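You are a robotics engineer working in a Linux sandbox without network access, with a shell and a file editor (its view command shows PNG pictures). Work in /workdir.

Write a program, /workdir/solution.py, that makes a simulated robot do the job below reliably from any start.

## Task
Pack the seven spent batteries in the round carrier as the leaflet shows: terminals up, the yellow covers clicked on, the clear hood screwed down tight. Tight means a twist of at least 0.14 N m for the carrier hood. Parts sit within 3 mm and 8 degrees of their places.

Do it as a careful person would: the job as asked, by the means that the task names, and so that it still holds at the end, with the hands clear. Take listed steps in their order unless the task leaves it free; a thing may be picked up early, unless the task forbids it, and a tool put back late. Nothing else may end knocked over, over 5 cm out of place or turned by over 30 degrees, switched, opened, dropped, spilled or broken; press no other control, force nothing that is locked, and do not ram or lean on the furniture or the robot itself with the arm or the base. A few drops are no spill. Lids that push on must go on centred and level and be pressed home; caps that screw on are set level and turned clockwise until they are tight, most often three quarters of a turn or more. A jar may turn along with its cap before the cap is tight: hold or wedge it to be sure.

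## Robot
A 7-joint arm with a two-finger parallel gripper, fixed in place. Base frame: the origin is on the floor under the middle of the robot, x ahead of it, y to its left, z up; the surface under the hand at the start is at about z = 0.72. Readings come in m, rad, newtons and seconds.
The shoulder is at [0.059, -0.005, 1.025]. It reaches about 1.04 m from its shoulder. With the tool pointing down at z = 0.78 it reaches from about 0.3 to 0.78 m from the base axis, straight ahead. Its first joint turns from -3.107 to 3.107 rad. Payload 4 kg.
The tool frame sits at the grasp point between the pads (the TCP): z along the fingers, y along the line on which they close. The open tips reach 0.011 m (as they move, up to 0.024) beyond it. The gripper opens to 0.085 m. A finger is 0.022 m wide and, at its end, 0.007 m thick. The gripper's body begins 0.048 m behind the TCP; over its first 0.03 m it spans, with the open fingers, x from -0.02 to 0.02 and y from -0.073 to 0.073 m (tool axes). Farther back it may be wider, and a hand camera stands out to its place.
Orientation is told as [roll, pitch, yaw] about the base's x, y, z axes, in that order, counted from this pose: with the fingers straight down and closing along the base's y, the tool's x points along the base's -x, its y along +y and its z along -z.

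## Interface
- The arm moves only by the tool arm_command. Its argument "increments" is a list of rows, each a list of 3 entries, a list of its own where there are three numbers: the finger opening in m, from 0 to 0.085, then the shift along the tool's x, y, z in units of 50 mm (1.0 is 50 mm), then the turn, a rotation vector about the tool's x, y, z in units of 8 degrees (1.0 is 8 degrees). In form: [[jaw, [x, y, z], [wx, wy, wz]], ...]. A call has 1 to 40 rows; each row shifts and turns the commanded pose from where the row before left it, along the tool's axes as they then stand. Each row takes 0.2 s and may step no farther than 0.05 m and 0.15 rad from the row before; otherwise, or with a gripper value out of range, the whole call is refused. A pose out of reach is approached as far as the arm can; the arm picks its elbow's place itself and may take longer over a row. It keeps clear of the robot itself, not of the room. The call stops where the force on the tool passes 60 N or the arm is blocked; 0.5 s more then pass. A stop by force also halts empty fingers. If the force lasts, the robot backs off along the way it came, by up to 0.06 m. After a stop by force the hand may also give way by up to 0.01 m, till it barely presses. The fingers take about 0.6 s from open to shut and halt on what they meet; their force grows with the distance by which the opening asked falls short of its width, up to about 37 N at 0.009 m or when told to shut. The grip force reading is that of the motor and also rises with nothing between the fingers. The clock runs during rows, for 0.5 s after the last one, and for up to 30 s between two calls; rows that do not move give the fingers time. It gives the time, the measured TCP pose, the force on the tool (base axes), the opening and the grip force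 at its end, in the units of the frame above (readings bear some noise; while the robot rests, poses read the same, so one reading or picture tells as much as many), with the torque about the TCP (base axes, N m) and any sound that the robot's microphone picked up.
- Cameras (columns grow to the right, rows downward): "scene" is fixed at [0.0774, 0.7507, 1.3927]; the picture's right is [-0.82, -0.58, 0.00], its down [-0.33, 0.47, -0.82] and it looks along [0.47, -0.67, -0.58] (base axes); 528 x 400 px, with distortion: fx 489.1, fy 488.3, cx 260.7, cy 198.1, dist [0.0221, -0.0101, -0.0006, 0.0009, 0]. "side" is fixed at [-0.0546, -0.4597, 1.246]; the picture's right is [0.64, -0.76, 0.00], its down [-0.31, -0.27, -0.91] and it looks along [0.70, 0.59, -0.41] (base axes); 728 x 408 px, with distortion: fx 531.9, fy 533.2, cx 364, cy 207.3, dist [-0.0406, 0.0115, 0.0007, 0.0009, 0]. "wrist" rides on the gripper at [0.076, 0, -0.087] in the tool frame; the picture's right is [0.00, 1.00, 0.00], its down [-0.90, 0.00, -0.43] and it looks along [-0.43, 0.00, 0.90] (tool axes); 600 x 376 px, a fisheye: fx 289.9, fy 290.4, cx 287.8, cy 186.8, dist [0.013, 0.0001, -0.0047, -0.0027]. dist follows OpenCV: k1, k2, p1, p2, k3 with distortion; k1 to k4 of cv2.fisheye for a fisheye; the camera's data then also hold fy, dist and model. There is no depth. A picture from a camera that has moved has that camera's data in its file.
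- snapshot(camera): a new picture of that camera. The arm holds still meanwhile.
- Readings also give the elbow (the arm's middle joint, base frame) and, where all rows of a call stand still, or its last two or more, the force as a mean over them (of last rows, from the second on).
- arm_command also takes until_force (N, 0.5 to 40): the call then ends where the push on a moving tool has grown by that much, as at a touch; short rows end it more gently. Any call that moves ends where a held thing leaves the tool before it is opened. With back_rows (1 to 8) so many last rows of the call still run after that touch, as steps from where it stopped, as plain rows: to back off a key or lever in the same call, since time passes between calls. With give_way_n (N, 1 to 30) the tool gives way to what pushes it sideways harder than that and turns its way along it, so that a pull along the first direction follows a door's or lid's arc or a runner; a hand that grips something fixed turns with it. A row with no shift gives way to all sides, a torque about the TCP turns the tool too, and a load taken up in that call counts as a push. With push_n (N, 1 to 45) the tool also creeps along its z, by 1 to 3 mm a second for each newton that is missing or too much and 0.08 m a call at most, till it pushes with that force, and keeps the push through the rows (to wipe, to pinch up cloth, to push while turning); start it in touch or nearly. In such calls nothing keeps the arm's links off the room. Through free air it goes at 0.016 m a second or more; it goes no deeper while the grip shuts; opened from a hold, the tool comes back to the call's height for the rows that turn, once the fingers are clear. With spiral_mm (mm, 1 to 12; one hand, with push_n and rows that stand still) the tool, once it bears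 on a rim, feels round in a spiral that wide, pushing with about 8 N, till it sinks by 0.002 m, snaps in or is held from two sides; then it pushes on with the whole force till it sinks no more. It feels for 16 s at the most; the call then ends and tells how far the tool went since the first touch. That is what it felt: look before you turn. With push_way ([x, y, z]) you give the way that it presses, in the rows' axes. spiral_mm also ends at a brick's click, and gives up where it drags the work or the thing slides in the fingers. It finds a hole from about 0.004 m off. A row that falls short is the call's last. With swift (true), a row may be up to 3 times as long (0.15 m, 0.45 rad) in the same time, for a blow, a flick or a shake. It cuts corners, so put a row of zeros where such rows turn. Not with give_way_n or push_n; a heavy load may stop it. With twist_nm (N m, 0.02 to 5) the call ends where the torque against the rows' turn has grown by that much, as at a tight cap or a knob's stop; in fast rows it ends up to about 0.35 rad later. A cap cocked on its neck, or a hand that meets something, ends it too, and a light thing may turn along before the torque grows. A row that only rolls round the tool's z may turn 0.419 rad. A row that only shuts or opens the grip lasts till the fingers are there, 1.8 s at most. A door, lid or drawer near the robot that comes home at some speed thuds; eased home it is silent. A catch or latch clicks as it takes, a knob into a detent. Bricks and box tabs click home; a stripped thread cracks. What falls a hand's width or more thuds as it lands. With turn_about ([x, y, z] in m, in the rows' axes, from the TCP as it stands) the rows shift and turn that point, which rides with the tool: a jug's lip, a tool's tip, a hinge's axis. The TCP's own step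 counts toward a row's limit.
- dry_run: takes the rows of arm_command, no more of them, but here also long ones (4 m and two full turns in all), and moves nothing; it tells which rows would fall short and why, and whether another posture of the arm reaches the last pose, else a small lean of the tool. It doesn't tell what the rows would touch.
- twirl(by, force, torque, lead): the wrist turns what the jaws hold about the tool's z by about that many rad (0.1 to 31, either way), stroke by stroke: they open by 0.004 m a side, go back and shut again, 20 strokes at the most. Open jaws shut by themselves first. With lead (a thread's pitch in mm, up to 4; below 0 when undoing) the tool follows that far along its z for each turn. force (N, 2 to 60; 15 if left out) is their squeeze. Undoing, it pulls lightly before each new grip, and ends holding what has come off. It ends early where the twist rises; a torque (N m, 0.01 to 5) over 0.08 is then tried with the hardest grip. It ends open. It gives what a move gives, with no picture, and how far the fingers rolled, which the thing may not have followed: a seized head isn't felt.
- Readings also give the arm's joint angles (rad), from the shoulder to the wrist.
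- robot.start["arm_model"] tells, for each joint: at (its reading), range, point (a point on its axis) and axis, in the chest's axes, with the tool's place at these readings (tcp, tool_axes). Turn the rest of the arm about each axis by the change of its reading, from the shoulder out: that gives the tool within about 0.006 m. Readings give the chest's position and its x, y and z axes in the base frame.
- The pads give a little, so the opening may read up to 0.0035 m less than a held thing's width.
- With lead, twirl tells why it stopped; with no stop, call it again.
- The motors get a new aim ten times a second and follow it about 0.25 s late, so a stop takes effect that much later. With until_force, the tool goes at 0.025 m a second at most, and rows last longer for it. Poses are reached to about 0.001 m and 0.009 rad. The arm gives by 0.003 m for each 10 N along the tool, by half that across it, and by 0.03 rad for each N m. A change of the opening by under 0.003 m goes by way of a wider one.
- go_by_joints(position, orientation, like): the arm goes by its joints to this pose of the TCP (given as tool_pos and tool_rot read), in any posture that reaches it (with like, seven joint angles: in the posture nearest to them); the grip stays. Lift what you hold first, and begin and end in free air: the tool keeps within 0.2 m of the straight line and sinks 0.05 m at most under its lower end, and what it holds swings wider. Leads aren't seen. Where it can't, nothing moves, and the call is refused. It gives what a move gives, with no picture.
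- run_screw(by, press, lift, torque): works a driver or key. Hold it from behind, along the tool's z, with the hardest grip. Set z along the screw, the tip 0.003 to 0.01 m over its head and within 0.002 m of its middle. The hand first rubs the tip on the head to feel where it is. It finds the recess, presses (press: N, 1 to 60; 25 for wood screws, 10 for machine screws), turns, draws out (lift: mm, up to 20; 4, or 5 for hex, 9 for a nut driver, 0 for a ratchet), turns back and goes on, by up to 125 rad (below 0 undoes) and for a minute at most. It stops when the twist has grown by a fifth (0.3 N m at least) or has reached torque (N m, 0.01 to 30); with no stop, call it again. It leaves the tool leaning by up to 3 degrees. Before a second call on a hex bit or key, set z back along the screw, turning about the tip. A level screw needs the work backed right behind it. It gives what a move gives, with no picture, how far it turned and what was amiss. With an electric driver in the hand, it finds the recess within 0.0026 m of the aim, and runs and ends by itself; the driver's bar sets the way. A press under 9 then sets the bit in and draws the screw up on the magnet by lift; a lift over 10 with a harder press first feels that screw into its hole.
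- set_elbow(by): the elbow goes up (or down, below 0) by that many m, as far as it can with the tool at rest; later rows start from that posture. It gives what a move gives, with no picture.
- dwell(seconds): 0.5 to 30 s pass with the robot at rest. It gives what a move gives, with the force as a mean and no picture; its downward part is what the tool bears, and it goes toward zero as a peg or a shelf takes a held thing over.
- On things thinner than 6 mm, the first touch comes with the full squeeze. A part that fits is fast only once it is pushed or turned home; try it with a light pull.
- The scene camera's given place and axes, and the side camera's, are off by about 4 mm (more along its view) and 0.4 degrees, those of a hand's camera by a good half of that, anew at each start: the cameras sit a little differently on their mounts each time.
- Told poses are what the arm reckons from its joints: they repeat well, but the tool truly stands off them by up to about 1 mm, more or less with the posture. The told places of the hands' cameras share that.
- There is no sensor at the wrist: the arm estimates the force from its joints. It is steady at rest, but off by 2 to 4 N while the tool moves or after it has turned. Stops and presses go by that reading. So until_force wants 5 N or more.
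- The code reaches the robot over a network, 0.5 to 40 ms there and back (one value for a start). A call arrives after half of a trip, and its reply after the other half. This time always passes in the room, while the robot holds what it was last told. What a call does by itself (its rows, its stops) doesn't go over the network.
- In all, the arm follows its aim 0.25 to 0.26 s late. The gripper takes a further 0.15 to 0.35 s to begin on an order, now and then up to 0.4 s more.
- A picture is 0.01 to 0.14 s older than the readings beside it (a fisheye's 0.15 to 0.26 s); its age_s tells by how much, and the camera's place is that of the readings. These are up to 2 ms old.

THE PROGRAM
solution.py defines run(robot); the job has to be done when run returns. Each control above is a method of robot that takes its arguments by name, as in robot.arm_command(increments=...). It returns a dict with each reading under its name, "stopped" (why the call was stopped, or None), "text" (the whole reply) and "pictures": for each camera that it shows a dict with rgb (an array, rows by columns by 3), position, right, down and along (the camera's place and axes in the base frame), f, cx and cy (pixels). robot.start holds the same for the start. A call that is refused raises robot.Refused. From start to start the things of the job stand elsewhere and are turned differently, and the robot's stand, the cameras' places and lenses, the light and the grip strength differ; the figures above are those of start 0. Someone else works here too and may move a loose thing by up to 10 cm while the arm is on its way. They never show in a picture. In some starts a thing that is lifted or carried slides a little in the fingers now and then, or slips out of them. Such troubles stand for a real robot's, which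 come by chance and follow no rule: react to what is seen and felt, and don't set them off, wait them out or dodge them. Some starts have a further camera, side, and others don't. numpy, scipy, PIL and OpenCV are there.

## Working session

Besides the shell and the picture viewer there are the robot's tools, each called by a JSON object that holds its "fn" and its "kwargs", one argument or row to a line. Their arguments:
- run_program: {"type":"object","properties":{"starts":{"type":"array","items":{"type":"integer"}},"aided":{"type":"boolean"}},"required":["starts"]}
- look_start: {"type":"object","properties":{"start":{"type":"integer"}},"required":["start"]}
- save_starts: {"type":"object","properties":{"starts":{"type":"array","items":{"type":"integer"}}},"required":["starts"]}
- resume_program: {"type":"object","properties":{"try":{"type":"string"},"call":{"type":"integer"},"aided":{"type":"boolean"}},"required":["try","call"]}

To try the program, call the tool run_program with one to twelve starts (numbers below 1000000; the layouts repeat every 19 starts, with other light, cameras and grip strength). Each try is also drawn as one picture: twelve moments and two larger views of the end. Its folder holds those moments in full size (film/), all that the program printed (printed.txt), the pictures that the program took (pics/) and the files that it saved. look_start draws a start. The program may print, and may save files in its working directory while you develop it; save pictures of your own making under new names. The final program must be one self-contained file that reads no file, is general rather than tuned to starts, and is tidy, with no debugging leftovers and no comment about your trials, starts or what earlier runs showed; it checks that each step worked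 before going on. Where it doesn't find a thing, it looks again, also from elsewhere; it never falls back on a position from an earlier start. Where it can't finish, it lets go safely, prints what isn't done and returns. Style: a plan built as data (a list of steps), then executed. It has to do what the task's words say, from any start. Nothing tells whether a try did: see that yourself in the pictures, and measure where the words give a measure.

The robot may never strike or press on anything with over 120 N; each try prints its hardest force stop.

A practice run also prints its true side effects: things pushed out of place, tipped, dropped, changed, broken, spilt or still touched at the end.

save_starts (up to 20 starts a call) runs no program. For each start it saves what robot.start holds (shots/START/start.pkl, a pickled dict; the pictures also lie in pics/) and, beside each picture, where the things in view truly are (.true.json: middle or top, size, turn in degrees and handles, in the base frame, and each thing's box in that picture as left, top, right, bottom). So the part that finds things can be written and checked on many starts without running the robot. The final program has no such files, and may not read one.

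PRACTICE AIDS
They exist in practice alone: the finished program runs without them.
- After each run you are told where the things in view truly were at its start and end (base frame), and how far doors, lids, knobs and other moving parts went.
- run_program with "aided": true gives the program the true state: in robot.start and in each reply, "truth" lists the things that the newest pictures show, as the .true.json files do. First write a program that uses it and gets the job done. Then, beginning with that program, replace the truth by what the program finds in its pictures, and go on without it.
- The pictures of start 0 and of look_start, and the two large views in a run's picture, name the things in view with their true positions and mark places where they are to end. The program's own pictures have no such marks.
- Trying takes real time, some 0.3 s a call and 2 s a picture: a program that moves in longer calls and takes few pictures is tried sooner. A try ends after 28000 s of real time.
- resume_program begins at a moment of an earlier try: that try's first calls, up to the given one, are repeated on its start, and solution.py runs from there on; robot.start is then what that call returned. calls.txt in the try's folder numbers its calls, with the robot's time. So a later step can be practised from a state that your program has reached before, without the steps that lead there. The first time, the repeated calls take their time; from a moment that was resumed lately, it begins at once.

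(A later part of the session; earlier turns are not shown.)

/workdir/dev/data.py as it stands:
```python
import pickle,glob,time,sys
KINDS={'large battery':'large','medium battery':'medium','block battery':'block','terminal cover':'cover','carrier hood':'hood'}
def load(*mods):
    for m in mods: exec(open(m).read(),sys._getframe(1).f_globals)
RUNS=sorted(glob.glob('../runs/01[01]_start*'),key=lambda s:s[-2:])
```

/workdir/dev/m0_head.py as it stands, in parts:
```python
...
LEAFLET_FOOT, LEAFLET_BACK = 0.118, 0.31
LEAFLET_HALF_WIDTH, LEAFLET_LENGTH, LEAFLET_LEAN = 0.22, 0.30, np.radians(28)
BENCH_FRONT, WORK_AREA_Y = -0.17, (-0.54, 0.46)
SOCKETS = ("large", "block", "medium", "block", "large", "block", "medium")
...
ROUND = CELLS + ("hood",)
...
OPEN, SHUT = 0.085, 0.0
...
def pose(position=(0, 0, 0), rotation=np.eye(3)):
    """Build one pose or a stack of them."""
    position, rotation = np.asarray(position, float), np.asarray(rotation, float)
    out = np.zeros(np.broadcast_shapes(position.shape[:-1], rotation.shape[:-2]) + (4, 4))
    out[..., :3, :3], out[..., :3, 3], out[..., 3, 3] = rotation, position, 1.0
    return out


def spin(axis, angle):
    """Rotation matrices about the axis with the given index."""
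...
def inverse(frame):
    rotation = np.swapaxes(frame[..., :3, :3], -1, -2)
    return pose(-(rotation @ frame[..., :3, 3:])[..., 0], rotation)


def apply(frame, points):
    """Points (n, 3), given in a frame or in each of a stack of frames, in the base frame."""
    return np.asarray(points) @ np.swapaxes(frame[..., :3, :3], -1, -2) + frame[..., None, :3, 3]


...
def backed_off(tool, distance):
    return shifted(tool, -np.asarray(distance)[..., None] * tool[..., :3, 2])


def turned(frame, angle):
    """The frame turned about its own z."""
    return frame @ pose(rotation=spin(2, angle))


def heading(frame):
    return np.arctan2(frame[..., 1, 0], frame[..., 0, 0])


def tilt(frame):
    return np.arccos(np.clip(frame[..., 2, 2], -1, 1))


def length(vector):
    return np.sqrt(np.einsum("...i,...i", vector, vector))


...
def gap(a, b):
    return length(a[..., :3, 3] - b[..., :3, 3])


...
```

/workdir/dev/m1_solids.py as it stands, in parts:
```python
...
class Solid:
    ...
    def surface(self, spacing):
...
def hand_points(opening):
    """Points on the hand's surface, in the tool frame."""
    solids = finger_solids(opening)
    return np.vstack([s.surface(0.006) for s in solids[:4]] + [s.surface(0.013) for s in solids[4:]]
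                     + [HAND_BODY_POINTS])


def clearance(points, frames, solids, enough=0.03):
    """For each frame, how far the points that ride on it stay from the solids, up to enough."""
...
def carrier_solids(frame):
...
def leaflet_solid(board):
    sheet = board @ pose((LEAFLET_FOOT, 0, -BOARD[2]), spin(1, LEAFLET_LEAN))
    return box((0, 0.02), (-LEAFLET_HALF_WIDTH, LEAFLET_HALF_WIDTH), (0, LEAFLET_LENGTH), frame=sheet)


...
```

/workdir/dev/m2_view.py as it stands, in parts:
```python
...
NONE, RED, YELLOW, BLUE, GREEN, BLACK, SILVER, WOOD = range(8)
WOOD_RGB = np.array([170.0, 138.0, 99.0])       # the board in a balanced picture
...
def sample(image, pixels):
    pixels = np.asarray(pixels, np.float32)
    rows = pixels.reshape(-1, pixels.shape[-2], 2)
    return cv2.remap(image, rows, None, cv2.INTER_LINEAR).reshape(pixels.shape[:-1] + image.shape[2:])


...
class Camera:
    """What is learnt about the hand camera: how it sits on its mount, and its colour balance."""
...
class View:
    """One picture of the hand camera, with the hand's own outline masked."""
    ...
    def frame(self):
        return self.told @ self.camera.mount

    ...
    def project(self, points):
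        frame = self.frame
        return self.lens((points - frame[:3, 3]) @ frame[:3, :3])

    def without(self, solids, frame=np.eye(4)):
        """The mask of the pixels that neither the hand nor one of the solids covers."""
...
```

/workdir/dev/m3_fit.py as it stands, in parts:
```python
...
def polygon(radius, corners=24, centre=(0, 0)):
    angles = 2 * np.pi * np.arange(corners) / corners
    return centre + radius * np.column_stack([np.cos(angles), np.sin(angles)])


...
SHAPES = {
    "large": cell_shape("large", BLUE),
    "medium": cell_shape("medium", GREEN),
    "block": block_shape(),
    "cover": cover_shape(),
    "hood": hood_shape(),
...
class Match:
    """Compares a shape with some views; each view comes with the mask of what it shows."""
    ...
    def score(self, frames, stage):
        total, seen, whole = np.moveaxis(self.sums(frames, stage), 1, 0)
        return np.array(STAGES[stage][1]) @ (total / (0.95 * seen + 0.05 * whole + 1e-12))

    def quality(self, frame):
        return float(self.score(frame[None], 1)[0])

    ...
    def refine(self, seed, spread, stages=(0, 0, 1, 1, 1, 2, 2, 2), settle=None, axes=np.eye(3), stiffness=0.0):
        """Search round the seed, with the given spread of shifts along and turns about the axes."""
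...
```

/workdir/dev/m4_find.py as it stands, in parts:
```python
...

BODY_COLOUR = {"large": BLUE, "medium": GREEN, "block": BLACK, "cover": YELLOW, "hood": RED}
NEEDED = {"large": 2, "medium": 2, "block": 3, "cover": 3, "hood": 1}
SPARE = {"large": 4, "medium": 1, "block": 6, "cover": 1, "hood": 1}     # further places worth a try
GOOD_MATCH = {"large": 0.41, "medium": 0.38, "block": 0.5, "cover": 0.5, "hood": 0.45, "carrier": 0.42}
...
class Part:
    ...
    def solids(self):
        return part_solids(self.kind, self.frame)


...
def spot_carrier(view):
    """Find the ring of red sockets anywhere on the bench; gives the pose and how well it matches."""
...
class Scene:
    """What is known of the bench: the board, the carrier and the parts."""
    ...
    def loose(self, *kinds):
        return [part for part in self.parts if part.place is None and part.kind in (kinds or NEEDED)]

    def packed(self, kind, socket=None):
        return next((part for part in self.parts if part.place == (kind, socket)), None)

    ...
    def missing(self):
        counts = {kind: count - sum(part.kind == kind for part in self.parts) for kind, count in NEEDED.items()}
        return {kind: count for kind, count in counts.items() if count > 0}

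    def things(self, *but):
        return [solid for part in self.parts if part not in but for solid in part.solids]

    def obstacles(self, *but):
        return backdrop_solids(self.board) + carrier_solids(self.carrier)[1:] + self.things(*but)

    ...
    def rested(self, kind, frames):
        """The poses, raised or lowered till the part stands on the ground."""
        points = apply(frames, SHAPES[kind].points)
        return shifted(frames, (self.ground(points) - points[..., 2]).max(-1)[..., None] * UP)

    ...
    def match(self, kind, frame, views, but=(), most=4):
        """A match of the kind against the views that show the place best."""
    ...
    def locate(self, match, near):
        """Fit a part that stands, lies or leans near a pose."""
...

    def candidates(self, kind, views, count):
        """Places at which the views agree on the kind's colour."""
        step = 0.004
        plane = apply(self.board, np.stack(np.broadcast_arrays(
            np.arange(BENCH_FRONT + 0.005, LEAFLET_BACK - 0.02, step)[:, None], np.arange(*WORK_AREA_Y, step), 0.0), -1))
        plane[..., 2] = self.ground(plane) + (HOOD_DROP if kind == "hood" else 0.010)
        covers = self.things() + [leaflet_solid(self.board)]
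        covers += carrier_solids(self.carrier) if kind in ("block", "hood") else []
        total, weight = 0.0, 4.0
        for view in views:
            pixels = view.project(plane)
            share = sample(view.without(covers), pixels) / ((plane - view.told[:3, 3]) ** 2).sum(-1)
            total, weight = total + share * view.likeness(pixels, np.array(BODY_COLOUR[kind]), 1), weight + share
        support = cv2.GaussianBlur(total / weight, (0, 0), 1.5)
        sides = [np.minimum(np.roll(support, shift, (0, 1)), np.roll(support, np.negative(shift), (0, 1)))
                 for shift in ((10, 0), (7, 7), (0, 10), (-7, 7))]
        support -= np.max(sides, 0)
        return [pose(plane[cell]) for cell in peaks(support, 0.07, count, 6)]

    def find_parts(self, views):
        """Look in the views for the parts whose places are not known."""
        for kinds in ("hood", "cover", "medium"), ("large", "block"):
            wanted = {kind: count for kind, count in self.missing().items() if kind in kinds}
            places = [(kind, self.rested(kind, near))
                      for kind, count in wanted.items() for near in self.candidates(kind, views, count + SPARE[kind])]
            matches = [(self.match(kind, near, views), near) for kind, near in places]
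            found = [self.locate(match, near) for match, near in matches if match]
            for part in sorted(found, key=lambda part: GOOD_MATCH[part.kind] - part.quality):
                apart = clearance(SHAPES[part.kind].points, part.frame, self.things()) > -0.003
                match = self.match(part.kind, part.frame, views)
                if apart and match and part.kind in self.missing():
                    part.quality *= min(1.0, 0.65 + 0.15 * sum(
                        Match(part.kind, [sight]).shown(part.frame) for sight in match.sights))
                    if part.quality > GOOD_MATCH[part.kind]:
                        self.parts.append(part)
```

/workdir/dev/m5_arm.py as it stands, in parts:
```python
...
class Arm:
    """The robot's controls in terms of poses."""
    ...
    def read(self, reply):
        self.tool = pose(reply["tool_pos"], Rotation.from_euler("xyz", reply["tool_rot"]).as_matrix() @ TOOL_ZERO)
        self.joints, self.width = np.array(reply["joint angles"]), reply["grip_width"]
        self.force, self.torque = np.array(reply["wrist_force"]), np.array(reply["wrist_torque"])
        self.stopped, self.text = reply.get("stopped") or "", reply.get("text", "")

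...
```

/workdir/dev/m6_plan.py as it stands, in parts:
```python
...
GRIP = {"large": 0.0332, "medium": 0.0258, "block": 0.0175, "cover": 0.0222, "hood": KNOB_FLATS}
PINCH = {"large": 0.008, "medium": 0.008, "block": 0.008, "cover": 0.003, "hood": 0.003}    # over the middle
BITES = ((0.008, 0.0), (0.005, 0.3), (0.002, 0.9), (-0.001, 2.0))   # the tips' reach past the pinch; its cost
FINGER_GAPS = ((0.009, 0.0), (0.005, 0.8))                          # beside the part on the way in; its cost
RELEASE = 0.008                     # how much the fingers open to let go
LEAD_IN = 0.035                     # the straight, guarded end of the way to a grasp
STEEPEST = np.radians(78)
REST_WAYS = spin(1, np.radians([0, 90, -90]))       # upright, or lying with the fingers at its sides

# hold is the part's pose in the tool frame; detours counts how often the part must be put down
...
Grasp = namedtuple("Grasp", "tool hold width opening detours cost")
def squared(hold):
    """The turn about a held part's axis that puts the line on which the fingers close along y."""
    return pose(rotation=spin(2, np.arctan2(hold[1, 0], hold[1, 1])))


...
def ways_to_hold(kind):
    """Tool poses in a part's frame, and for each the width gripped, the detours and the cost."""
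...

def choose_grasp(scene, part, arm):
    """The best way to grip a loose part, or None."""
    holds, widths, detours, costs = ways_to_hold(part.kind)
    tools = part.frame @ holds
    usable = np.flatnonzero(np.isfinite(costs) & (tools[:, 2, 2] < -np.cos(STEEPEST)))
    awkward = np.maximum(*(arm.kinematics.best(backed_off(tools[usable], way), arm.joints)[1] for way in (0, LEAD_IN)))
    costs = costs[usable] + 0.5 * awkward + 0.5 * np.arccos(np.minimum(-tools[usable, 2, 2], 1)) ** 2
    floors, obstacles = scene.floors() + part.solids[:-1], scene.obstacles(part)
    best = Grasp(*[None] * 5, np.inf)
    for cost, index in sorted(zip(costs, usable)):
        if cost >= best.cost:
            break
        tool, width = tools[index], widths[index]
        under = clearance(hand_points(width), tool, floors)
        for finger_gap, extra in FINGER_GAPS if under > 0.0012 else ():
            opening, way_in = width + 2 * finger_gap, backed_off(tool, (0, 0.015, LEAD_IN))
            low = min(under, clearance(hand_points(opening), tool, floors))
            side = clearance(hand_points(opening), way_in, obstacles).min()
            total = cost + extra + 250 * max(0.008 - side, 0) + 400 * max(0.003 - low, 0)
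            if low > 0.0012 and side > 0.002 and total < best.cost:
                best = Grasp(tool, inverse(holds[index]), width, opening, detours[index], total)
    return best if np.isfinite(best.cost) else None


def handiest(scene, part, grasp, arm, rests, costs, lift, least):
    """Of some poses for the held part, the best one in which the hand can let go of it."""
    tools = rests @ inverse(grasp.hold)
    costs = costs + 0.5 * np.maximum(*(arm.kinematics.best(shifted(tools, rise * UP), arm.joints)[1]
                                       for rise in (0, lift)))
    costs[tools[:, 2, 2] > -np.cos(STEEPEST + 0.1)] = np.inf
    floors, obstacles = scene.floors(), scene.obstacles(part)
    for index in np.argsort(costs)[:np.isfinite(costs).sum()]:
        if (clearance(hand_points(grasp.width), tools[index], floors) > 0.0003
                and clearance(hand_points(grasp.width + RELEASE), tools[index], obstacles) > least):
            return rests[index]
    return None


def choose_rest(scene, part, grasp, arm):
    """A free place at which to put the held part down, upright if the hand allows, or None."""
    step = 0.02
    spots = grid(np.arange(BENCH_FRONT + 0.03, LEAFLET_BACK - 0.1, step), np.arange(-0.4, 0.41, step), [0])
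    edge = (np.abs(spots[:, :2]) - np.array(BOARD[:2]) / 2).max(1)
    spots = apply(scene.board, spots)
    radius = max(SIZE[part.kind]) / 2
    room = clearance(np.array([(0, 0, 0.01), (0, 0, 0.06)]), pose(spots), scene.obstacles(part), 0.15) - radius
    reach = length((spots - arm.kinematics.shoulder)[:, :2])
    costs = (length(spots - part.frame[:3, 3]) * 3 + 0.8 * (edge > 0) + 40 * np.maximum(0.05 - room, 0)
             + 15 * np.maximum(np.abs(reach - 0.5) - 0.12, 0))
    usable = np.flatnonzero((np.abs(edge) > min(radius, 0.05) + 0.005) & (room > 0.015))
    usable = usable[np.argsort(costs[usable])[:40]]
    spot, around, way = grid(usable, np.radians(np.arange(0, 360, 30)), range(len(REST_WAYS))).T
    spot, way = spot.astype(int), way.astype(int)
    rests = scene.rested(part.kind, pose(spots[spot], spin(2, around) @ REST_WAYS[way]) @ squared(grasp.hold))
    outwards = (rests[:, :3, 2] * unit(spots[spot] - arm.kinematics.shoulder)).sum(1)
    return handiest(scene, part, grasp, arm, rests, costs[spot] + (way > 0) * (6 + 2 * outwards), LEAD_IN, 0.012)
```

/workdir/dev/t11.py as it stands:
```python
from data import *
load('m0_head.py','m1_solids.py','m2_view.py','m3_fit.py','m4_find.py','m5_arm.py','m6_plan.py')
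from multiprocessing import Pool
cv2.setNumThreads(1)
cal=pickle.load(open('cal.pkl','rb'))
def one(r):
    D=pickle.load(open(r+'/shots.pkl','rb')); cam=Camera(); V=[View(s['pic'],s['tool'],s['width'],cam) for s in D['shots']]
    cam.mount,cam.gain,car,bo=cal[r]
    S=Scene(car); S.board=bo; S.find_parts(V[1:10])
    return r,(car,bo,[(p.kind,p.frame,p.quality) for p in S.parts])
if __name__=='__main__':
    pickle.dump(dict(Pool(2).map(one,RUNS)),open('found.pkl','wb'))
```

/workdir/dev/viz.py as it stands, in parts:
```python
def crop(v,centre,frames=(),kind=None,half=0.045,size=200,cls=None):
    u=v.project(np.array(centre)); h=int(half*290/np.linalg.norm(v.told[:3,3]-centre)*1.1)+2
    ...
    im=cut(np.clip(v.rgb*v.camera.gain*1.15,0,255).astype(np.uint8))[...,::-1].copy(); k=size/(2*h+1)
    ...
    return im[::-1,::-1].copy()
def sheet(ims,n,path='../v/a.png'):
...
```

```bash
cd /workdir/dev; cat > t12.py <<'E'
from data import *
load('m0_head.py','m1_solids.py','m2_view.py','m3_fit.py','m4_find.py','m5_arm.py','m6_plan.py')
F=pickle.load(open('found.pkl','rb'))
class R: pass
for r,(car,bo,parts) in F.items():
    L=int(r[-2:])%19
    rob=R(); rob.start=pickle.load(open(f'../shots/{L}/start.pkl','rb')); arm=Arm(rob)
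    S=Scene(car); S.board=bo; S.parts=[Part(*p) for p in parts]; out=[]; t0=time.time()
    todo=[(k,i) for k in ('large','medium','block') for i,s in enumerate(SOCKETS) if s==k]+[('cover',i) for i in (1,3,5)]+[('hood',None)]
    for kind,i in todo:
        txt=kind[0]+':'
        for n in range(4):
            gs=[(g,p) for p in S.loose(kind) for g in [choose_grasp(S,p,arm)] if g]
            if not gs: txt+='NONE'+str([(p.frame[:3,3].round(2),round(tilt(p.frame),2)) for p in S.loose(kind)]); S.parts.remove(S.loose(kind)[0]) if S.loose(kind) else 0; break
            g,p=min(gs,key=lambda x:x[0].cost)
            txt+=f"{g.cost:.1f}" if g.cost<2 else f"[{g.cost:.1f} d{g.detours:.0f} tt{np.degrees(np.arccos(-g.tool[2,2])):.0f} pt{np.degrees(tilt(p.frame)):.0f} ph{np.degrees(np.arccos(-g.hold[2,2])):.0f} r{length(p.frame[:2,3]):.2f}]"
            if g.detours==0:
                seat=S.seat(kind,i); rests=turned(seat,np.arange(8 if kind=='hood' else 2)*(np.pi/4 if kind=='hood' else np.pi))@squared(g.hold)
                f=handiest(S,p,g,arm,rests,np.zeros(len(rests)),{'hood':.104,'cover':.037}.get(kind,.074),0.001)
                if f is None: txt+='NOSEAT'; f=seat
                p.frame=f; p.place=(kind,i); break
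            f=choose_rest(S,p,g,arm)
            if f is None: txt+='NOREST'; S.parts.remove(p); break
            txt+=f">{gap(f,p.frame):.2f},{f[2,3]:.3f}>"; p.frame=f
        out.append(txt)
    print(L,S.missing(),' '.join(out),f"{time.time()-t0:.0f}s")
E
export OMP_NUM_THREADS=1 OPENBLAS_NUM_THREADS=1; python3 t12.py
```

```text
0 {} l:0.1 l:0.1 m:0.1 m:0.1NOSEAT b:0.1 b:0.1 b:0.3 c:0.4 c:1.2 c:1.2 h:0.1 0s
1 {} l:[3.7 d1 tt15 pt0 ph15 r0.80]>0.29,0.760>0.1 l:[3.7 d1 tt15 pt0 ph15 r0.80]>0.29,0.760>0.1 m:0.1 m:0.1NOSEAT b:0.2 b:0.3 b:0.4 c:0.4 c:1.3 c:1.3 h:0.1 0sTraceback (most recent call last):
  File "/workdir/dev/t12.py", line 18, in <module>
    seat=S.seat(kind,i); rests=turned(seat,np.arange(8 if kind=='hood' else 2)*(np.pi/4 if kind=='hood' else np.pi))@squared(g.hold)
  File "<string>", line 94, in seat
AttributeError: 'NoneType' object has no attribute 'frame'
```

```bash
cd /workdir/dev; cat > sub.py <<'E'
def sub(f,a,b,n=1):
    s=open(f).read(); assert s.count(a)==n,(f,a,s.count(a)); open(f,'w').write(s.replace(a,b))
E
python3 - <<'E'
from sub import sub
sub('m4_find.py','apart = clearance(SHAPES[part.kind].points, part.frame, self.things()) > -0.003','apart = clearance(0.6 * SHAPES[part.kind].points, part.frame, self.things()) > 0')
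sub('m6_plan.py','''def handiest(scene, part, grasp, arm, rests, costs, lift, least):
    """Of some poses for the held part, the best one in which the hand can let go of it."""''','''def handiest(scene, part, grasp, arm, rests, costs, lift, room):
    """Of some poses for the held part, the best one in which the hand can let go of it, or None."""''')
sub('m6_plan.py','''    for index in np.argsort(costs)[:np.isfinite(costs).sum()]:
        if (clearance(hand_points(grasp.width), tools[index], floors) > 0.0003
                and clearance(hand_points(grasp.width + RELEASE), tools[index], obstacles) > least):
            return rests[index]
    return None
''','''    best, least = None, np.inf
    for index in np.argsort(costs):
        if costs[index] >= least:
            break
        side = clearance(hand_points(grasp.width + RELEASE), tools[index], obstacles)
        total = costs[index] + 2 * max(1 - side / room, 0)
        if total < least and side > 0.001 and clearance(hand_points(grasp.width), tools[index], floors) > 0.0003:
            best, least = rests[index], total
    return best


def choose_way_round(scene, part, grasp, arm, seat):
    """How the held part is best turned in its seat, as a pose in the seat's frame, or None."""
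    angles = np.radians(np.arange(0, 360, 15 if part.kind in ROUND else 180))
    rests = turned(seat, angles) @ squared(grasp.hold)
    best = handiest(scene, part, grasp, arm, rests, 0.5 * np.sin(angles) ** 2, HOVER[part.kind], 0.007)
    return None if best is None else inverse(seat) @ best
''')
sub('m6_plan.py','LEAD_IN, 0.012)','LEAD_IN, 0.025)')
sub('m6_plan.py','''PINCH = {"large": 0.008, "medium": 0.008,''','''HOVER = {"large": 0.074, "medium": 0.074, "block": 0.074, "cover": 0.037, "hood": 0.104}    # over the seat
PINCH = {"large": 0.008, "medium": 0.010,''')
sub('t12.py',"""rests=turned(seat,np.arange(8 if kind=='hood' else 2)*(np.pi/4 if kind=='hood' else np.pi))@squared(g.hold)
                f=handiest(S,p,g,arm,rests,np.zeros(len(rests)),{'hood':.104,'cover':.037}.get(kind,.074),0.001)
                if f is None: txt+='NOSEAT'; f=seat
""","""f=choose_way_round(S,p,g,arm,seat)
                if f is None: txt+='NOSEAT'; f=np.eye(4)
                f=seat@f; t=f@inverse(g.hold); txt+=f"({np.degrees(heading(inverse(seat)@t)):.0f},{1000*clearance(hand_points(g.width+RELEASE),t,S.obstacles(p)):.0f})"*(L<2)
""")
sub('t12.py',"        txt=kind[0]+':'\n","        txt=kind[0]+':'\n        if kind=='cover' and not S.packed('block',i): continue\n")
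sub('t11.py',"    return r,(car","    print(r[-2:],S.missing(),[round(min(np.linalg.norm(p.frame[:3,3]-.041*(p.kind=='hood')*p.frame[:3,2]-t['centre']) for p in S.parts if p.kind==KINDS[t['name']])*1000) for t in D['things']],[p.kind for p in S.parts if tilt(p.frame)>2])\n    return r,(car")
E
export OMP_NUM_THREADS=1 OPENBLAS_NUM_THREADS=1; python3 t11.py; python3 t12.py
```

```text
21 {} [2, 2, 3, 3, 3, 4, 2, 4, 4, 3, 2] []
25 {} [3, 2, 2, 2, 1, 1, 2, 2, 1, 1, 1] []
29 {} [1, 2, 1, 2, 1, 1, 2, 2, 2, 1, 0] []
30 {} [1, 1, 1, 1, 3, 1, 1, 1, 2, 1, 2] []
31 {} [2, 1, 1, 1, 2, 1, 1, 1, 1, 1, 1] []
33 {'large': 1} [1, 1, 1, 1, 60, 1, 0, 1, 0, 1, 1] []
36 {} [1, 1, 1, 1, 1, 2, 1, 1, 2, 1, 1] []
37 {} [1, 1, 1, 1, 0, 0, 0, 1, 1, 1, 2] []
19 {} [1, 1, 1, 1, 1, 1, 1, 1, 1, 1, 1] []
20 {} [1, 1, 1, 1, 1, 1, 1, 2, 1, 2, 0] []
27 {} [1, 1, 0, 1, 1, 1, 0, 1, 1, 1, 1] []
28 {} [1, 0, 2, 1, 1, 1, 1, 0, 1, 1, 2] []
34 {} [1, 0, 1, 1, 1, 1, 1, 1, 1, 1, 2] []
35 {} [2, 4, 2, 2, 1, 1, 1, 1, 1, 2, 2] []
0 {} l:0.1(-15,14) l:0.1(30,14) m:0.1(180,10) m:0.1(-30,9) b:0.1(-180,3) b:0.1(180,3) b:0.3(-0,3) c:0.4(180,6) c:1.2(-0,6) c:1.2(-0,6) h:0.1(-15,16) 0s
1 {} l:0.1(-135,14) l:[3.7 d1 tt15 pt0 ph15 r0.80]>0.29,0.760>0.1(15,14) m:0.1(165,10) m:0.1(-30,9) b:0.2(-180,3) b:0.3(180,3) b:0.4(-0,3) c:0.4(0,6) c:0.4(-0,6) c:1.3(180,6) h:0.1(-15,16) 0s
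2 {'block': 1} l:0.1 l:0.2 m:0.1 m:[3.9 d1 tt30 pt0 ph30 r0.83]>0.22,0.754>0.1 b:0.2 b:0.5 b:NONE[(array([ 0.78, -0.26,  0.73]), np.float64(1.57))] c:0.4 c:1.5 h:0.1 0s
6 {} l:0.3 l:[5.5 d1 tt22 pt92 ph75 r0.75]>0.21,0.751>0.4 m:0.4 m:0.4 b:0.3 b:0.4 b:[3.9 d1 tt15 pt0 ph15 r0.82]>0.22,0.753>0.4 c:0.3 c:0.4 c:1.5 h:0.3 0s
8 {} l:0.1 l:[4.1 d1 tt15 pt0 ph15 r0.74]>0.18,0.751>0.1 m:0.1 m:[4.7 d1 tt30 pt90 ph60 r0.58]>0.02,0.745>0.1 b:0.2 b:0.2 b:[3.9 d1 tt30 pt0 ph30 r0.69]>0.04,0.744>0.3 c:0.2 c:0.2 c:0.7 h:0.2 1s
9 {} l:0.1 l:0.2 m:0.1 m:[3.8 d1 tt15 pt0 ph15 r0.79]>0.21,0.754>0.1 b:0.2 b:0.2 b:0.3 c:0.3 c:0.3 c:[2.1 d0 tt0 pt0 ph0 r0.46] h:0.1 0s
10 {} l:0.1 l:[8.4 d2 tt33 pt90 ph120 r0.86]>0.23,0.746>[5.4 d1 tt21 pt90 ph75 r0.64]>0.02,0.760>0.1 m:0.1 m:0.3 b:0.1 b:0.4 b:[3.7 d1 tt15 pt0 ph15 r0.79]>0.22,0.753>0.2 c:0.3 c:[2.1 d0 tt0 pt0 ph0 r0.57] c:[2.4 d0 tt30 pt30 ph0 r0.56] h:0.2 0s
11 {} l:0.2 l:[4.2 d1 tt45 pt0 ph45 r0.77]>0.19,0.760>0.2 m:0.2 m:0.2 b:0.2 b:0.2 b:0.4 c:0.3 c:0.4 c:[6.1 d1 tt45 pt90 ph45 r0.53]>0.05,0.737>0.2 h:0.2 1s
12 {} l:0.2 l:[5.3 d1 tt14 pt88 ph75 r0.75]>0.08,0.751>0.2 m:0.2 m:0.2 b:0.2 b:0.2 b:[3.9 d1 tt15 pt0 ph15 r0.83]>0.13,0.753>0.4 c:0.2 c:0.3 c:1.8 h:0.2 0s
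14 {'large': 1} l:0.1 l:NONE[] m:0.1 m:0.1 b:0.1 b:0.1 b:[8.7 d2 tt30 pt90 ph120 r0.78]>0.08,0.742>[4.8 d1 tt30 pt90 ph60 r0.70]>0.01,0.753>0.3 c:0.1 c:0.3 c:0.4 h:0.3 0s
15 {'block': 1} l:0.4 l:0.6 m:0.4 m:0.4 b:0.4 b:[3.9 d1 tt15 pt0 ph15 r0.80]>0.16,0.753>0.4 b:NONE[(array([ 0.87, -0.22,  0.74]), np.float64(0.0))] c:0.3 c:0.3 h:0.3 0s
16 {} l:0.1 l:0.2 m:0.1 m:[3.7 d1 tt15 pt0 ph15 r0.79]>0.22,0.754>0.1 b:0.1 b:0.1 b:[5.8 d1 tt20 pt95 ph75 r0.57]>0.14,0.753>0.1 c:0.3 c:0.4 c:[4.8 d1 tt30 pt0 ph30 r0.78]>0.11,0.737>0.2 h:0.2 0s
17 {} l:0.1 l:[3.7 d1 tt15 pt0 ph15 r0.81]>0.21,0.751>0.1 m:0.1 m:0.1 b:0.1 b:0.4 b:0.4 c:1.1 c:1.7 c:[2.1 d0 tt0 pt0 ph0 r0.52] h:0.2 0s
18 {} l:0.1 l:0.1 m:0.1 m:[8.6 d2 tt15 pt91 ph105 r0.59]>0.14,0.742>[5.1 d1 tt30 pt90 ph60 r0.54]>0.01,0.754>0.1 b:0.1 b:0.1 b:0.1 c:0.1 c:0.9 c:[3.7 d1 tt0 pt0 ph0 r0.77]>0.10,0.737>0.3 h:0.1 0s
```

```bash
cd /workdir/dev; cat > t13.py <<'E'
from data import *
load('m0_head.py','m1_solids.py','m2_view.py','m3_fit.py','m4_find.py','m5_arm.py','m6_plan.py','viz.py')
F=pickle.load(open('found.pkl','rb')); cal=pickle.load(open('cal.pkl','rb'))
for r in RUNS:
    if r[-2:] in('21','34'):
        for k,f,q in F[r][2]:
            if length(f[:2,3])>0.8: print(r[-2:],k,f[:3,3].round(3),f[:3,0].round(2),f[:3,2].round(2),(inverse(F[r][1])@f)[:2,3].round(3))
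r=[r for r in RUNS if r[-2:]=='33'][0]
D=pickle.load(open(r+'/shots.pkl','rb')); cam=Camera(); V=[View(s['pic'],s['tool'],s['width'],cam) for s in D['shots']]
cam.mount,cam.gain,car,bo=cal[r]; S=Scene(car); S.board=bo; S.parts=[Part(*p) for p in F[r][2] if p[0] in('hood','cover','medium')]
print([(t['name'][:5],t['centre']) for t in D['things']])
for c in S.candidates('large',V[1:10],6):
    n=S.rested('large',c); p=S.locate(S.match('large',n,V[1:10]),n); print(c[:3,3].round(3),p.frame[:3,3].round(3),round(p.quality,2),round(tilt(p.frame),2))
t=D['things'][4]
sheet([crop(v,np.array(t['centre']),[pose(t['centre'])],'large',half=0.08,size=250) for v in V[1:10]],5)
E
export OMP_NUM_THREADS=1 OPENBLAS_NUM_THREADS=1; python3 t13.py
```

```text
21 medium [ 0.771 -0.317  0.745] [1. 0. 0.] [0. 0. 1.] [ 0.083 -0.396]
21 block [ 0.784 -0.263  0.733] [-0. -0. -1.] [-0.08 -1.    0.  ] [ 0.096 -0.342]
34 block [ 0.867 -0.218  0.744] [-0.24 -0.97  0.  ] [0. 0. 1.] [ 0.18  -0.249]
[('large', [0.684, -0.073, 0.76]), ('block', [0.624, -0.065, 0.753]), ('mediu', [0.698, -0.178, 0.745]), ('block', [0.778, -0.044, 0.733]), ('large', [0.677, -0.014, 0.76]), ('block', [0.556, 0.039, 0.753]), ('mediu', [0.644, -0.184, 0.745]), ('termi', [0.632, 0.105, 0.737]), ('termi', [0.568, -0.036, 0.737]), ('termi', [0.626, 0.035, 0.737]), ('carri', [0.585, 0.471, 0.779])]
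[0.626 0.225 0.746] [0.634 0.209 0.753] 0.27 1.59
[ 0.682 -0.075  0.73 ] [ 0.683 -0.074  0.76 ] 0.47 0.0
[0.702 0.261 0.746] [0.689 0.242 0.757] 0.3 1.73
[0.698 0.193 0.746] [0.686 0.19  0.763] 0.3 1.21
[0.654 0.301 0.746] [0.651 0.298 0.768] 0.31 2.95
[ 0.774 -0.043  0.73 ] [ 0.774 -0.036  0.74 ] 0.27 1.71
```

View /workdir/v/a.png

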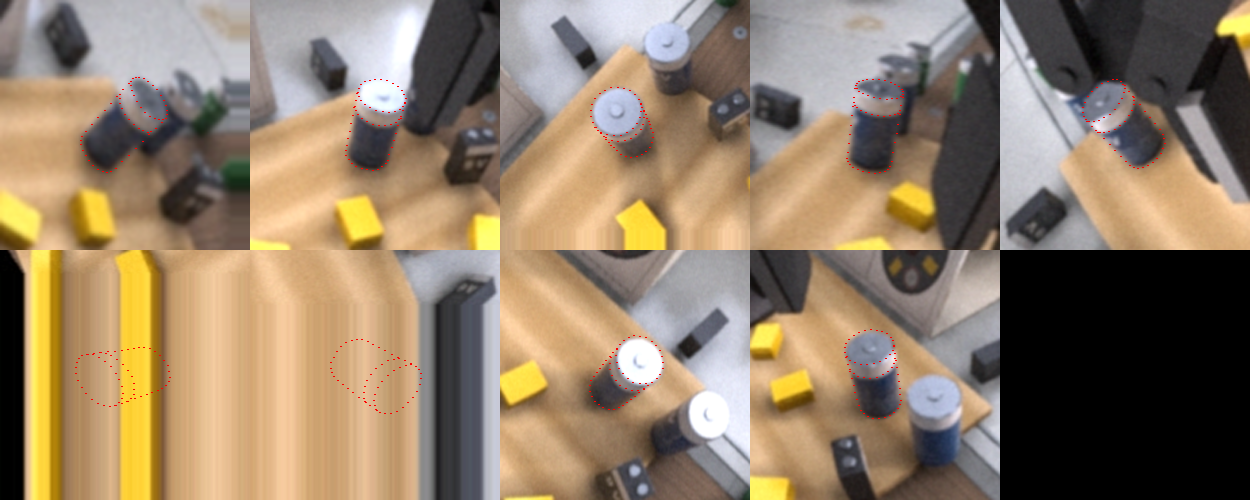

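```bash
cd /workdir; grep -E "START|leaflet|battery board" v/layouts.txt | cut -c1-75 | awk '/START/{printf "\n%s %s",$1,$2;next}{printf " |%s",$0}' | sed 's/  */ /g' | cut -c1-170; cd dev; cat > t14.py <<'E'
from data import *
load('m0_head.py','m1_solids.py','m2_view.py','m3_fit.py','viz.py')
cal=pickle.load(open('cal.pkl','rb'))
ims=[]
for n,ks in (('34',(2,3,9)),('21',(1,2,8))):
    r=[r for r in RUNS if r[-2:]==n][0]
    D=pickle.load(open(r+'/shots.pkl','rb')); cam=Camera(); V=[View(s['pic'],s['tool'],s['width'],cam) for s in D['shots']]
    cam.mount,cam.gain,car,bo=cal[r]
    for k in ks:
        v=V[k]; im=v.rgb[...,::-1].copy(); s=leaflet_solid(bo); P=s.surface(0.02); P=P[(inverse(s.frame)@np.c_[P,np.ones(len(P))].T)[0]<0]
        L=apply(inverse(s.frame),P); P=P[(np.abs(L[:,1:])>s.half[1:]-1e-6).any(1)]
        for p in v.project(P): cv2.circle(im,(int(p[0]),int(p[1])),1,(0,0,255),-1)
        ims.append(im[::-1,::-1])
sheet(ims,3)
E
python3 t14.py
```

```text
START 0
START 1 | battery board 0.585 0.08 0.724 | -90.0 0 0.72 [0.61, 0.21, 0.009] | leaflet 0.8 0.08 0.853 | -90.0 0 0.72 [0.42, 0.193, 0.265]
START 2
START 3 | battery board 0.585 0.18 0.724 | -90.0 0 0.72 [0.61, 0.21, 0.009]
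START 4 | battery board 0.685 0.08 0.724 | -90.0 0 0.72 [0.61, 0.21, 0.009]
START 5
START 6 | battery board 0.635 0.08 0.724 | -90.0 0 0.72 [0.61, 0.21, 0.009]
START 7
START 8 | battery board 0.357 0.258 0.724 | -45.0 0 0.72 [0.61, 0.21, 0.009] | leaflet 0.517 0.418 0.853 | -45.0 0 0.72 [0.42, 0.193, 0.265]
START 9 | battery board 0.585 0.18 0.724 | -90.0 0 0.72 [0.61, 0.21, 0.009]
START 10
START 11 | battery board 0.535 0.13 0.724 | -90.0 0 0.72 [0.61, 0.21, 0.009] | leaflet 0.75 0.13 0.853 | -90.0 0 0.72 [0.42, 0.193, 0.265]
START 12 | battery board 0.685 0.13 0.724 | -90.0 0 0.72 [0.61, 0.21, 0.009]
START 13 | battery board 0.585 0.18 0.724 | -90.0 0 0.72 [0.61, 0.21, 0.009]
START 14
START 15 | battery board 0.685 0.03 0.724 | -90.0 0 0.72 [0.61, 0.21, 0.009]
START 16
START 17 | battery board 0.635 0.13 0.724 | -90.0 0 0.72 [0.61, 0.21, 0.009] | leaflet 0.85 0.13 0.853 | -90.0 0 0.72 [0.42, 0.193, 0.265]
START 18 | battery board 0.585 0.08 0.724 | -90.0 0 0.72 [0.61, 0.21, 0.009]
```

View /workdir/v/a.png

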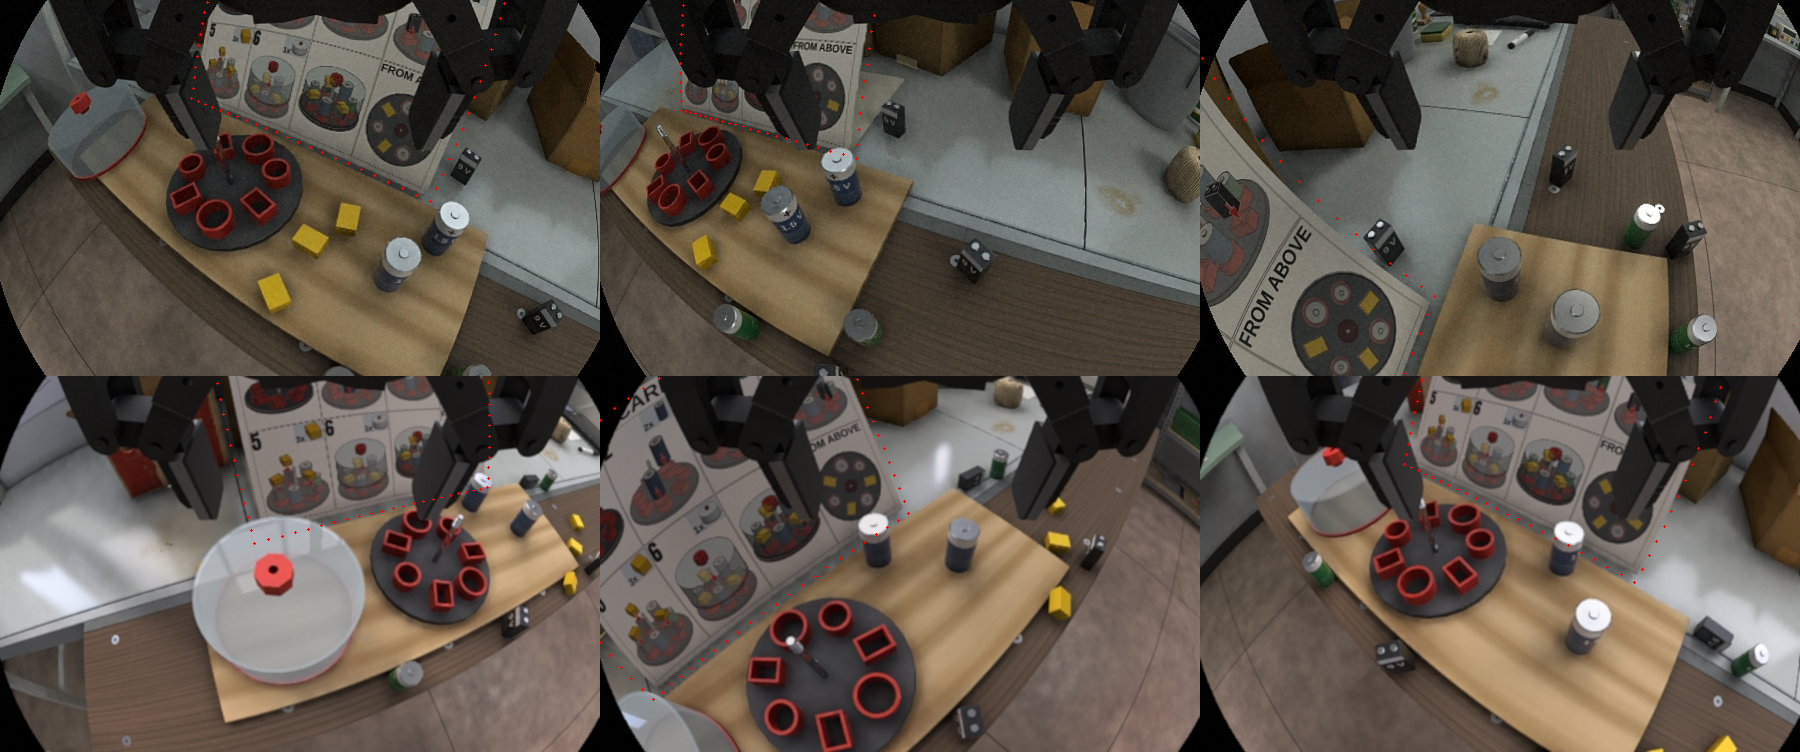

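```bash
cd /workdir/dev; python3 - <<'E'
from sub import sub
sub('m0_head.py','0.22, 0.30, np.radians(28)','0.214, 0.30, np.radians(28)')
s=open('m6_plan.py').read()
a=s.index('def choose_grasp'); b=s.index('def handiest')
s=s[:a]+'''def choose_grasp(scene, part, arm):
    """The best way to grip a loose part, or None. Fingers that come in askew turn the part as they close."""
    holds, widths, detours, costs = ways_to_hold(part.kind)
    skews = SKEWS[:1] if part.kind in ROUND and tilt(part.frame) < 1 else SKEWS
    tools = pose(part.frame[:3, 3], spin(2, skews) @ part.frame[:3, :3])[:, None] @ holds
    skew, way = np.nonzero(np.isfinite(costs) & (tools[..., 2, 2] < -np.cos(STEEPEST)))
    tools = tools[skew, way]
    awkward = np.maximum(*(arm.kinematics.best(backed_off(tools, back), arm.joints)[1] for back in (0, LEAD_IN)))
    costs = (costs[way] + 0.5 * awkward + 0.5 * np.arccos(np.minimum(-tools[:, 2, 2], 1)) ** 2
             + (skew > 0) * (4 + 4 * np.abs(skews[skew])))
    floors, obstacles = scene.floors() + part.solids[:-1], scene.obstacles(part)
    best = Grasp(*[None] * 5, np.inf)
    for index in np.argsort(costs):
        if costs[index] >= best.cost:
            break
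        tool, width = tools[index], widths[way[index]]
        span = 2 * np.abs(apply(inverse(tool), part.solids[-1].outline)[:, 1]).max() if skew[index] else width
        under = clearance(hand_points(width), tool, floors)
        for finger_gap, extra in FINGER_GAPS if under > 0.0012 else ():
            opening = round(min(span + 2 * finger_gap, OPEN), 3)
            low = min(under, clearance(hand_points(opening), tool, floors))
            side = clearance(hand_points(opening), backed_off(tool, (0, 0.015, LEAD_IN)), obstacles).min()
            total = costs[index] + extra + 250 * max(0.008 - side, 0) + 400 * max(0.003 - low, 0)
            if low > 0.0012 and side > 0.002 and total < best.cost:
                best = Grasp(tool, inverse(holds[way[index]]), width, opening, detours[way[index]], total)
    return best if np.isfinite(best.cost) else None


'''+s[b:]
s=s.replace('STEEPEST = np.radians(78)\n','STEEPEST = np.radians(78)\nSKEWS = np.radians([0, -15, 15, -30, 30, -45, 45])\n')
open('m6_plan.py','w').write(s)

sub('m4_find.py','''BODY_COLOUR = {"large": BLUE, "medium": GREEN, "block": BLACK, "cover": YELLOW, "hood": RED}
''','''# The colours by which parts are sought, round by round; in poor light one may pass for another.
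SOUGHT_BY = ({"hood": RED, "cover": YELLOW, "medium": GREEN}, {"large": BLUE, "block": BLACK},
             {"large": BLACK, "medium": BLACK, "block": BLUE})
''')
sub('m4_find.py','''    def candidates(self, kind, views, count):
        """Places at which the views agree on the kind's colour."""''','''    def candidates(self, kind, colour, views, count):
        """Places at which the views agree on the colour."""''')
sub('m4_find.py','np.array(BODY_COLOUR[kind])','np.array(colour)')
sub('m4_find.py','''if kind in ("block", "hood") else []''','''if colour in (BLACK, BLUE, RED) else []''')
sub('m4_find.py','''        for kinds in ("hood", "cover", "medium"), ("large", "block"):
            wanted = {kind: count for kind, count in self.missing().items() if kind in kinds}
            places = [(kind, self.rested(kind, near))
                      for kind, count in wanted.items() for near in self.candidates(kind, views, count + SPARE[kind])]
''','''        for colours in SOUGHT_BY:
            places = [(kind, self.rested(kind, near)) for kind, count in self.missing().items() if kind in colours
                      for near in self.candidates(kind, colours[kind], views, count + SPARE[kind])]
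''')
sub('m4_find.py','"large": 4, "medium": 1, "block": 6,','"large": 4, "medium": 2, "block": 6,')
E
export OMP_NUM_THREADS=1 OPENBLAS_NUM_THREADS=1; python3 t12.py | grep -E "^(2|15|10|14|18) "
cat > t15.py <<'E'
from data import *
load('m0_head.py','m1_solids.py','m2_view.py','m3_fit.py','m4_find.py','m5_arm.py')
class R: pass
for L in range(19):
    rob=R(); rob.start=pickle.load(open(f'../shots/{L}/start.pkl','rb')); arm=Arm(rob)
    v=View(rob.start['pictures']['wrist'],arm.tool,arm.width,arm.camera); c,q=spot_carrier(v)
    if c is None: print(L,'none'); continue
    ring=v.project(apply(c,np.c_[np.vstack([polygon(r,60) for r in (.094,.1)]),np.zeros(120)]))
    arm.camera.gain=WOOD_RGB/np.median(sample(v.rgb,ring)[sample(v.without(carrier_solids(c)),ring)>0],0)
    az=np.arctan2(c[1,3],c[0,3]); ys=az+np.radians(np.arange(-75,76,2.5)); m=Match('board',[(v,v.without(carrier_solids(c)))]); F=pose(c[:3,3],spin(2,ys)); s=m.score(F,0)
    b=m.refine(F[s.argmax()],(.004,.004,0,0,0,.03))
    print(L,round(q,2),c[:3,3].round(3),round(np.degrees(heading(c))),'board',round(np.degrees(heading(b)),1),round(m.quality(b),2),round(s.max(),2),round(s[np.abs(ys-ys[s.argmax()])>.3].max(),2),arm.camera.gain.round(2))
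E
python3 t15.py
```

```text
2 {} l:0.1 l:0.2 m:0.1 m:[3.9 d1 tt30 pt0 ph30 r0.83]>0.22,0.754>0.1 b:0.2 b:0.5 b:[11.8 d1 tt30 pt90 ph60 r0.83]>0.18,0.753>0.3 c:0.4 c:1.5 c:[2.2 d0 tt30 pt30 ph0 r0.59] h:0.1 0s
10 {} l:0.1 l:[8.4 d2 tt33 pt90 ph120 r0.86]>0.23,0.746>[5.4 d1 tt21 pt90 ph75 r0.64]>0.02,0.760>0.1 m:0.1 m:0.3 b:0.1 b:0.4 b:[3.7 d1 tt15 pt0 ph15 r0.79]>0.22,0.753>0.2 c:0.3 c:[2.1 d0 tt0 pt0 ph0 r0.57] c:[2.4 d0 tt30 pt30 ph0 r0.56] h:0.2 1s
14 {'large': 1} l:0.1 l:NONE[] m:0.1 m:0.1 b:0.1 b:0.1 b:[8.5 d2 tt45 pt90 ph135 r0.78]>0.27,0.733>[5.0 d1 tt15 pt90 ph75 r0.53]>0.20,0.753>0.1 c:0.1 c:0.3 c:0.4 h:0.3 0s
15 {} l:0.4 l:0.6 m:0.4 m:0.4 b:0.4 b:[3.9 d1 tt15 pt0 ph15 r0.80]>0.16,0.753>0.4 b:[12.1 d1 tt45 pt0 ph45 r0.89]>0.22,0.753>0.4 c:0.3 c:0.3 c:0.3 h:0.3 1s
18 {} l:0.1 l:0.1 m:0.1 m:[8.6 d2 tt15 pt91 ph105 r0.59]>0.14,0.742>[5.1 d1 tt30 pt90 ph60 r0.54]>0.01,0.754>0.1 b:0.1 b:0.1 b:0.1 c:0.1 c:0.6 c:0.9 h:0.1 1s
0 0.51 [0.636 0.188 0.72 ] -3 board 0.3 0.65 0.46 0.24 [1.38 1.39 1.36]
1 0.64 [0.584 0.083 0.73 ] 0 board -0.1 0.8 0.76 0.27 [1.38 1.2  1.1 ]
2 0.52 [0.691 0.094 0.719] 103 board 0.1 0.58 0.37 0.18 [1.29 1.25 1.29]
3 0.59 [0.588 0.175 0.726] 103 board -0.2 0.56 0.55 0.21 [1.15 1.1  1.11]
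4 0.5 [0.691 0.082 0.727] -3 board -0.1 0.55 0.52 0.27 [2.05 1.97 1.94]
5 0.5 [0.583 0.127 0.725] 0 board 0.3 0.78 0.76 0.27 [1.7  1.62 1.6 ]
6 0.61 [0.637 0.084 0.724] 0 board 0.3 0.63 0.69 0.26 [1.65 1.53 1.46]
7 0.52 [0.635 0.135 0.722] 0 board 0.2 0.65 0.52 0.2 [1.53 1.55 1.62]
8 0.73 [0.358 0.257 0.727] 45 board 45.0 0.74 0.73 0.27 [1.63 1.52 1.48]
9 0.57 [0.586 0.181 0.729] -102 board -0.1 0.51 0.55 0.22 [1.04 1.01 0.96]
10 0.6 [0.687 0.131 0.725] -2 board -0.5 0.58 0.48 0.18 [1.29 1.24 1.24]
11 0.71 [0.532 0.13  0.732] 0 board 0.1 0.82 0.74 0.32 [1.56 1.42 1.34]
12 0.6 [0.688 0.128 0.724] 0 board 0.0 0.69 0.72 0.33 [1.3  1.22 1.16]
13 0.55 [0.584 0.174 0.727] -103 board -0.1 0.6 0.63 0.29 [1.67 1.64 1.6 ]
14 0.58 [0.637 0.231 0.721] 0 board -0.1 0.68 0.69 0.26 [1.49 1.48 1.46]
15 0.61 [0.68  0.03  0.729] 0 board -0.1 0.66 0.67 0.29 [1.83 1.77 1.68]
16 0.61 [0.584 0.133 0.727] 0 board 0.1 0.63 0.58 0.21 [1.1  1.04 1.08]
17 0.61 [0.637 0.129 0.72 ] 0 board 0.3 0.79 0.66 0.3 [1.02 1.   0.95]
18 0.57 [0.583 0.083 0.73 ] 0 board -0.2 0.75 0.73 0.3 [1.64 1.6  1.56]
```

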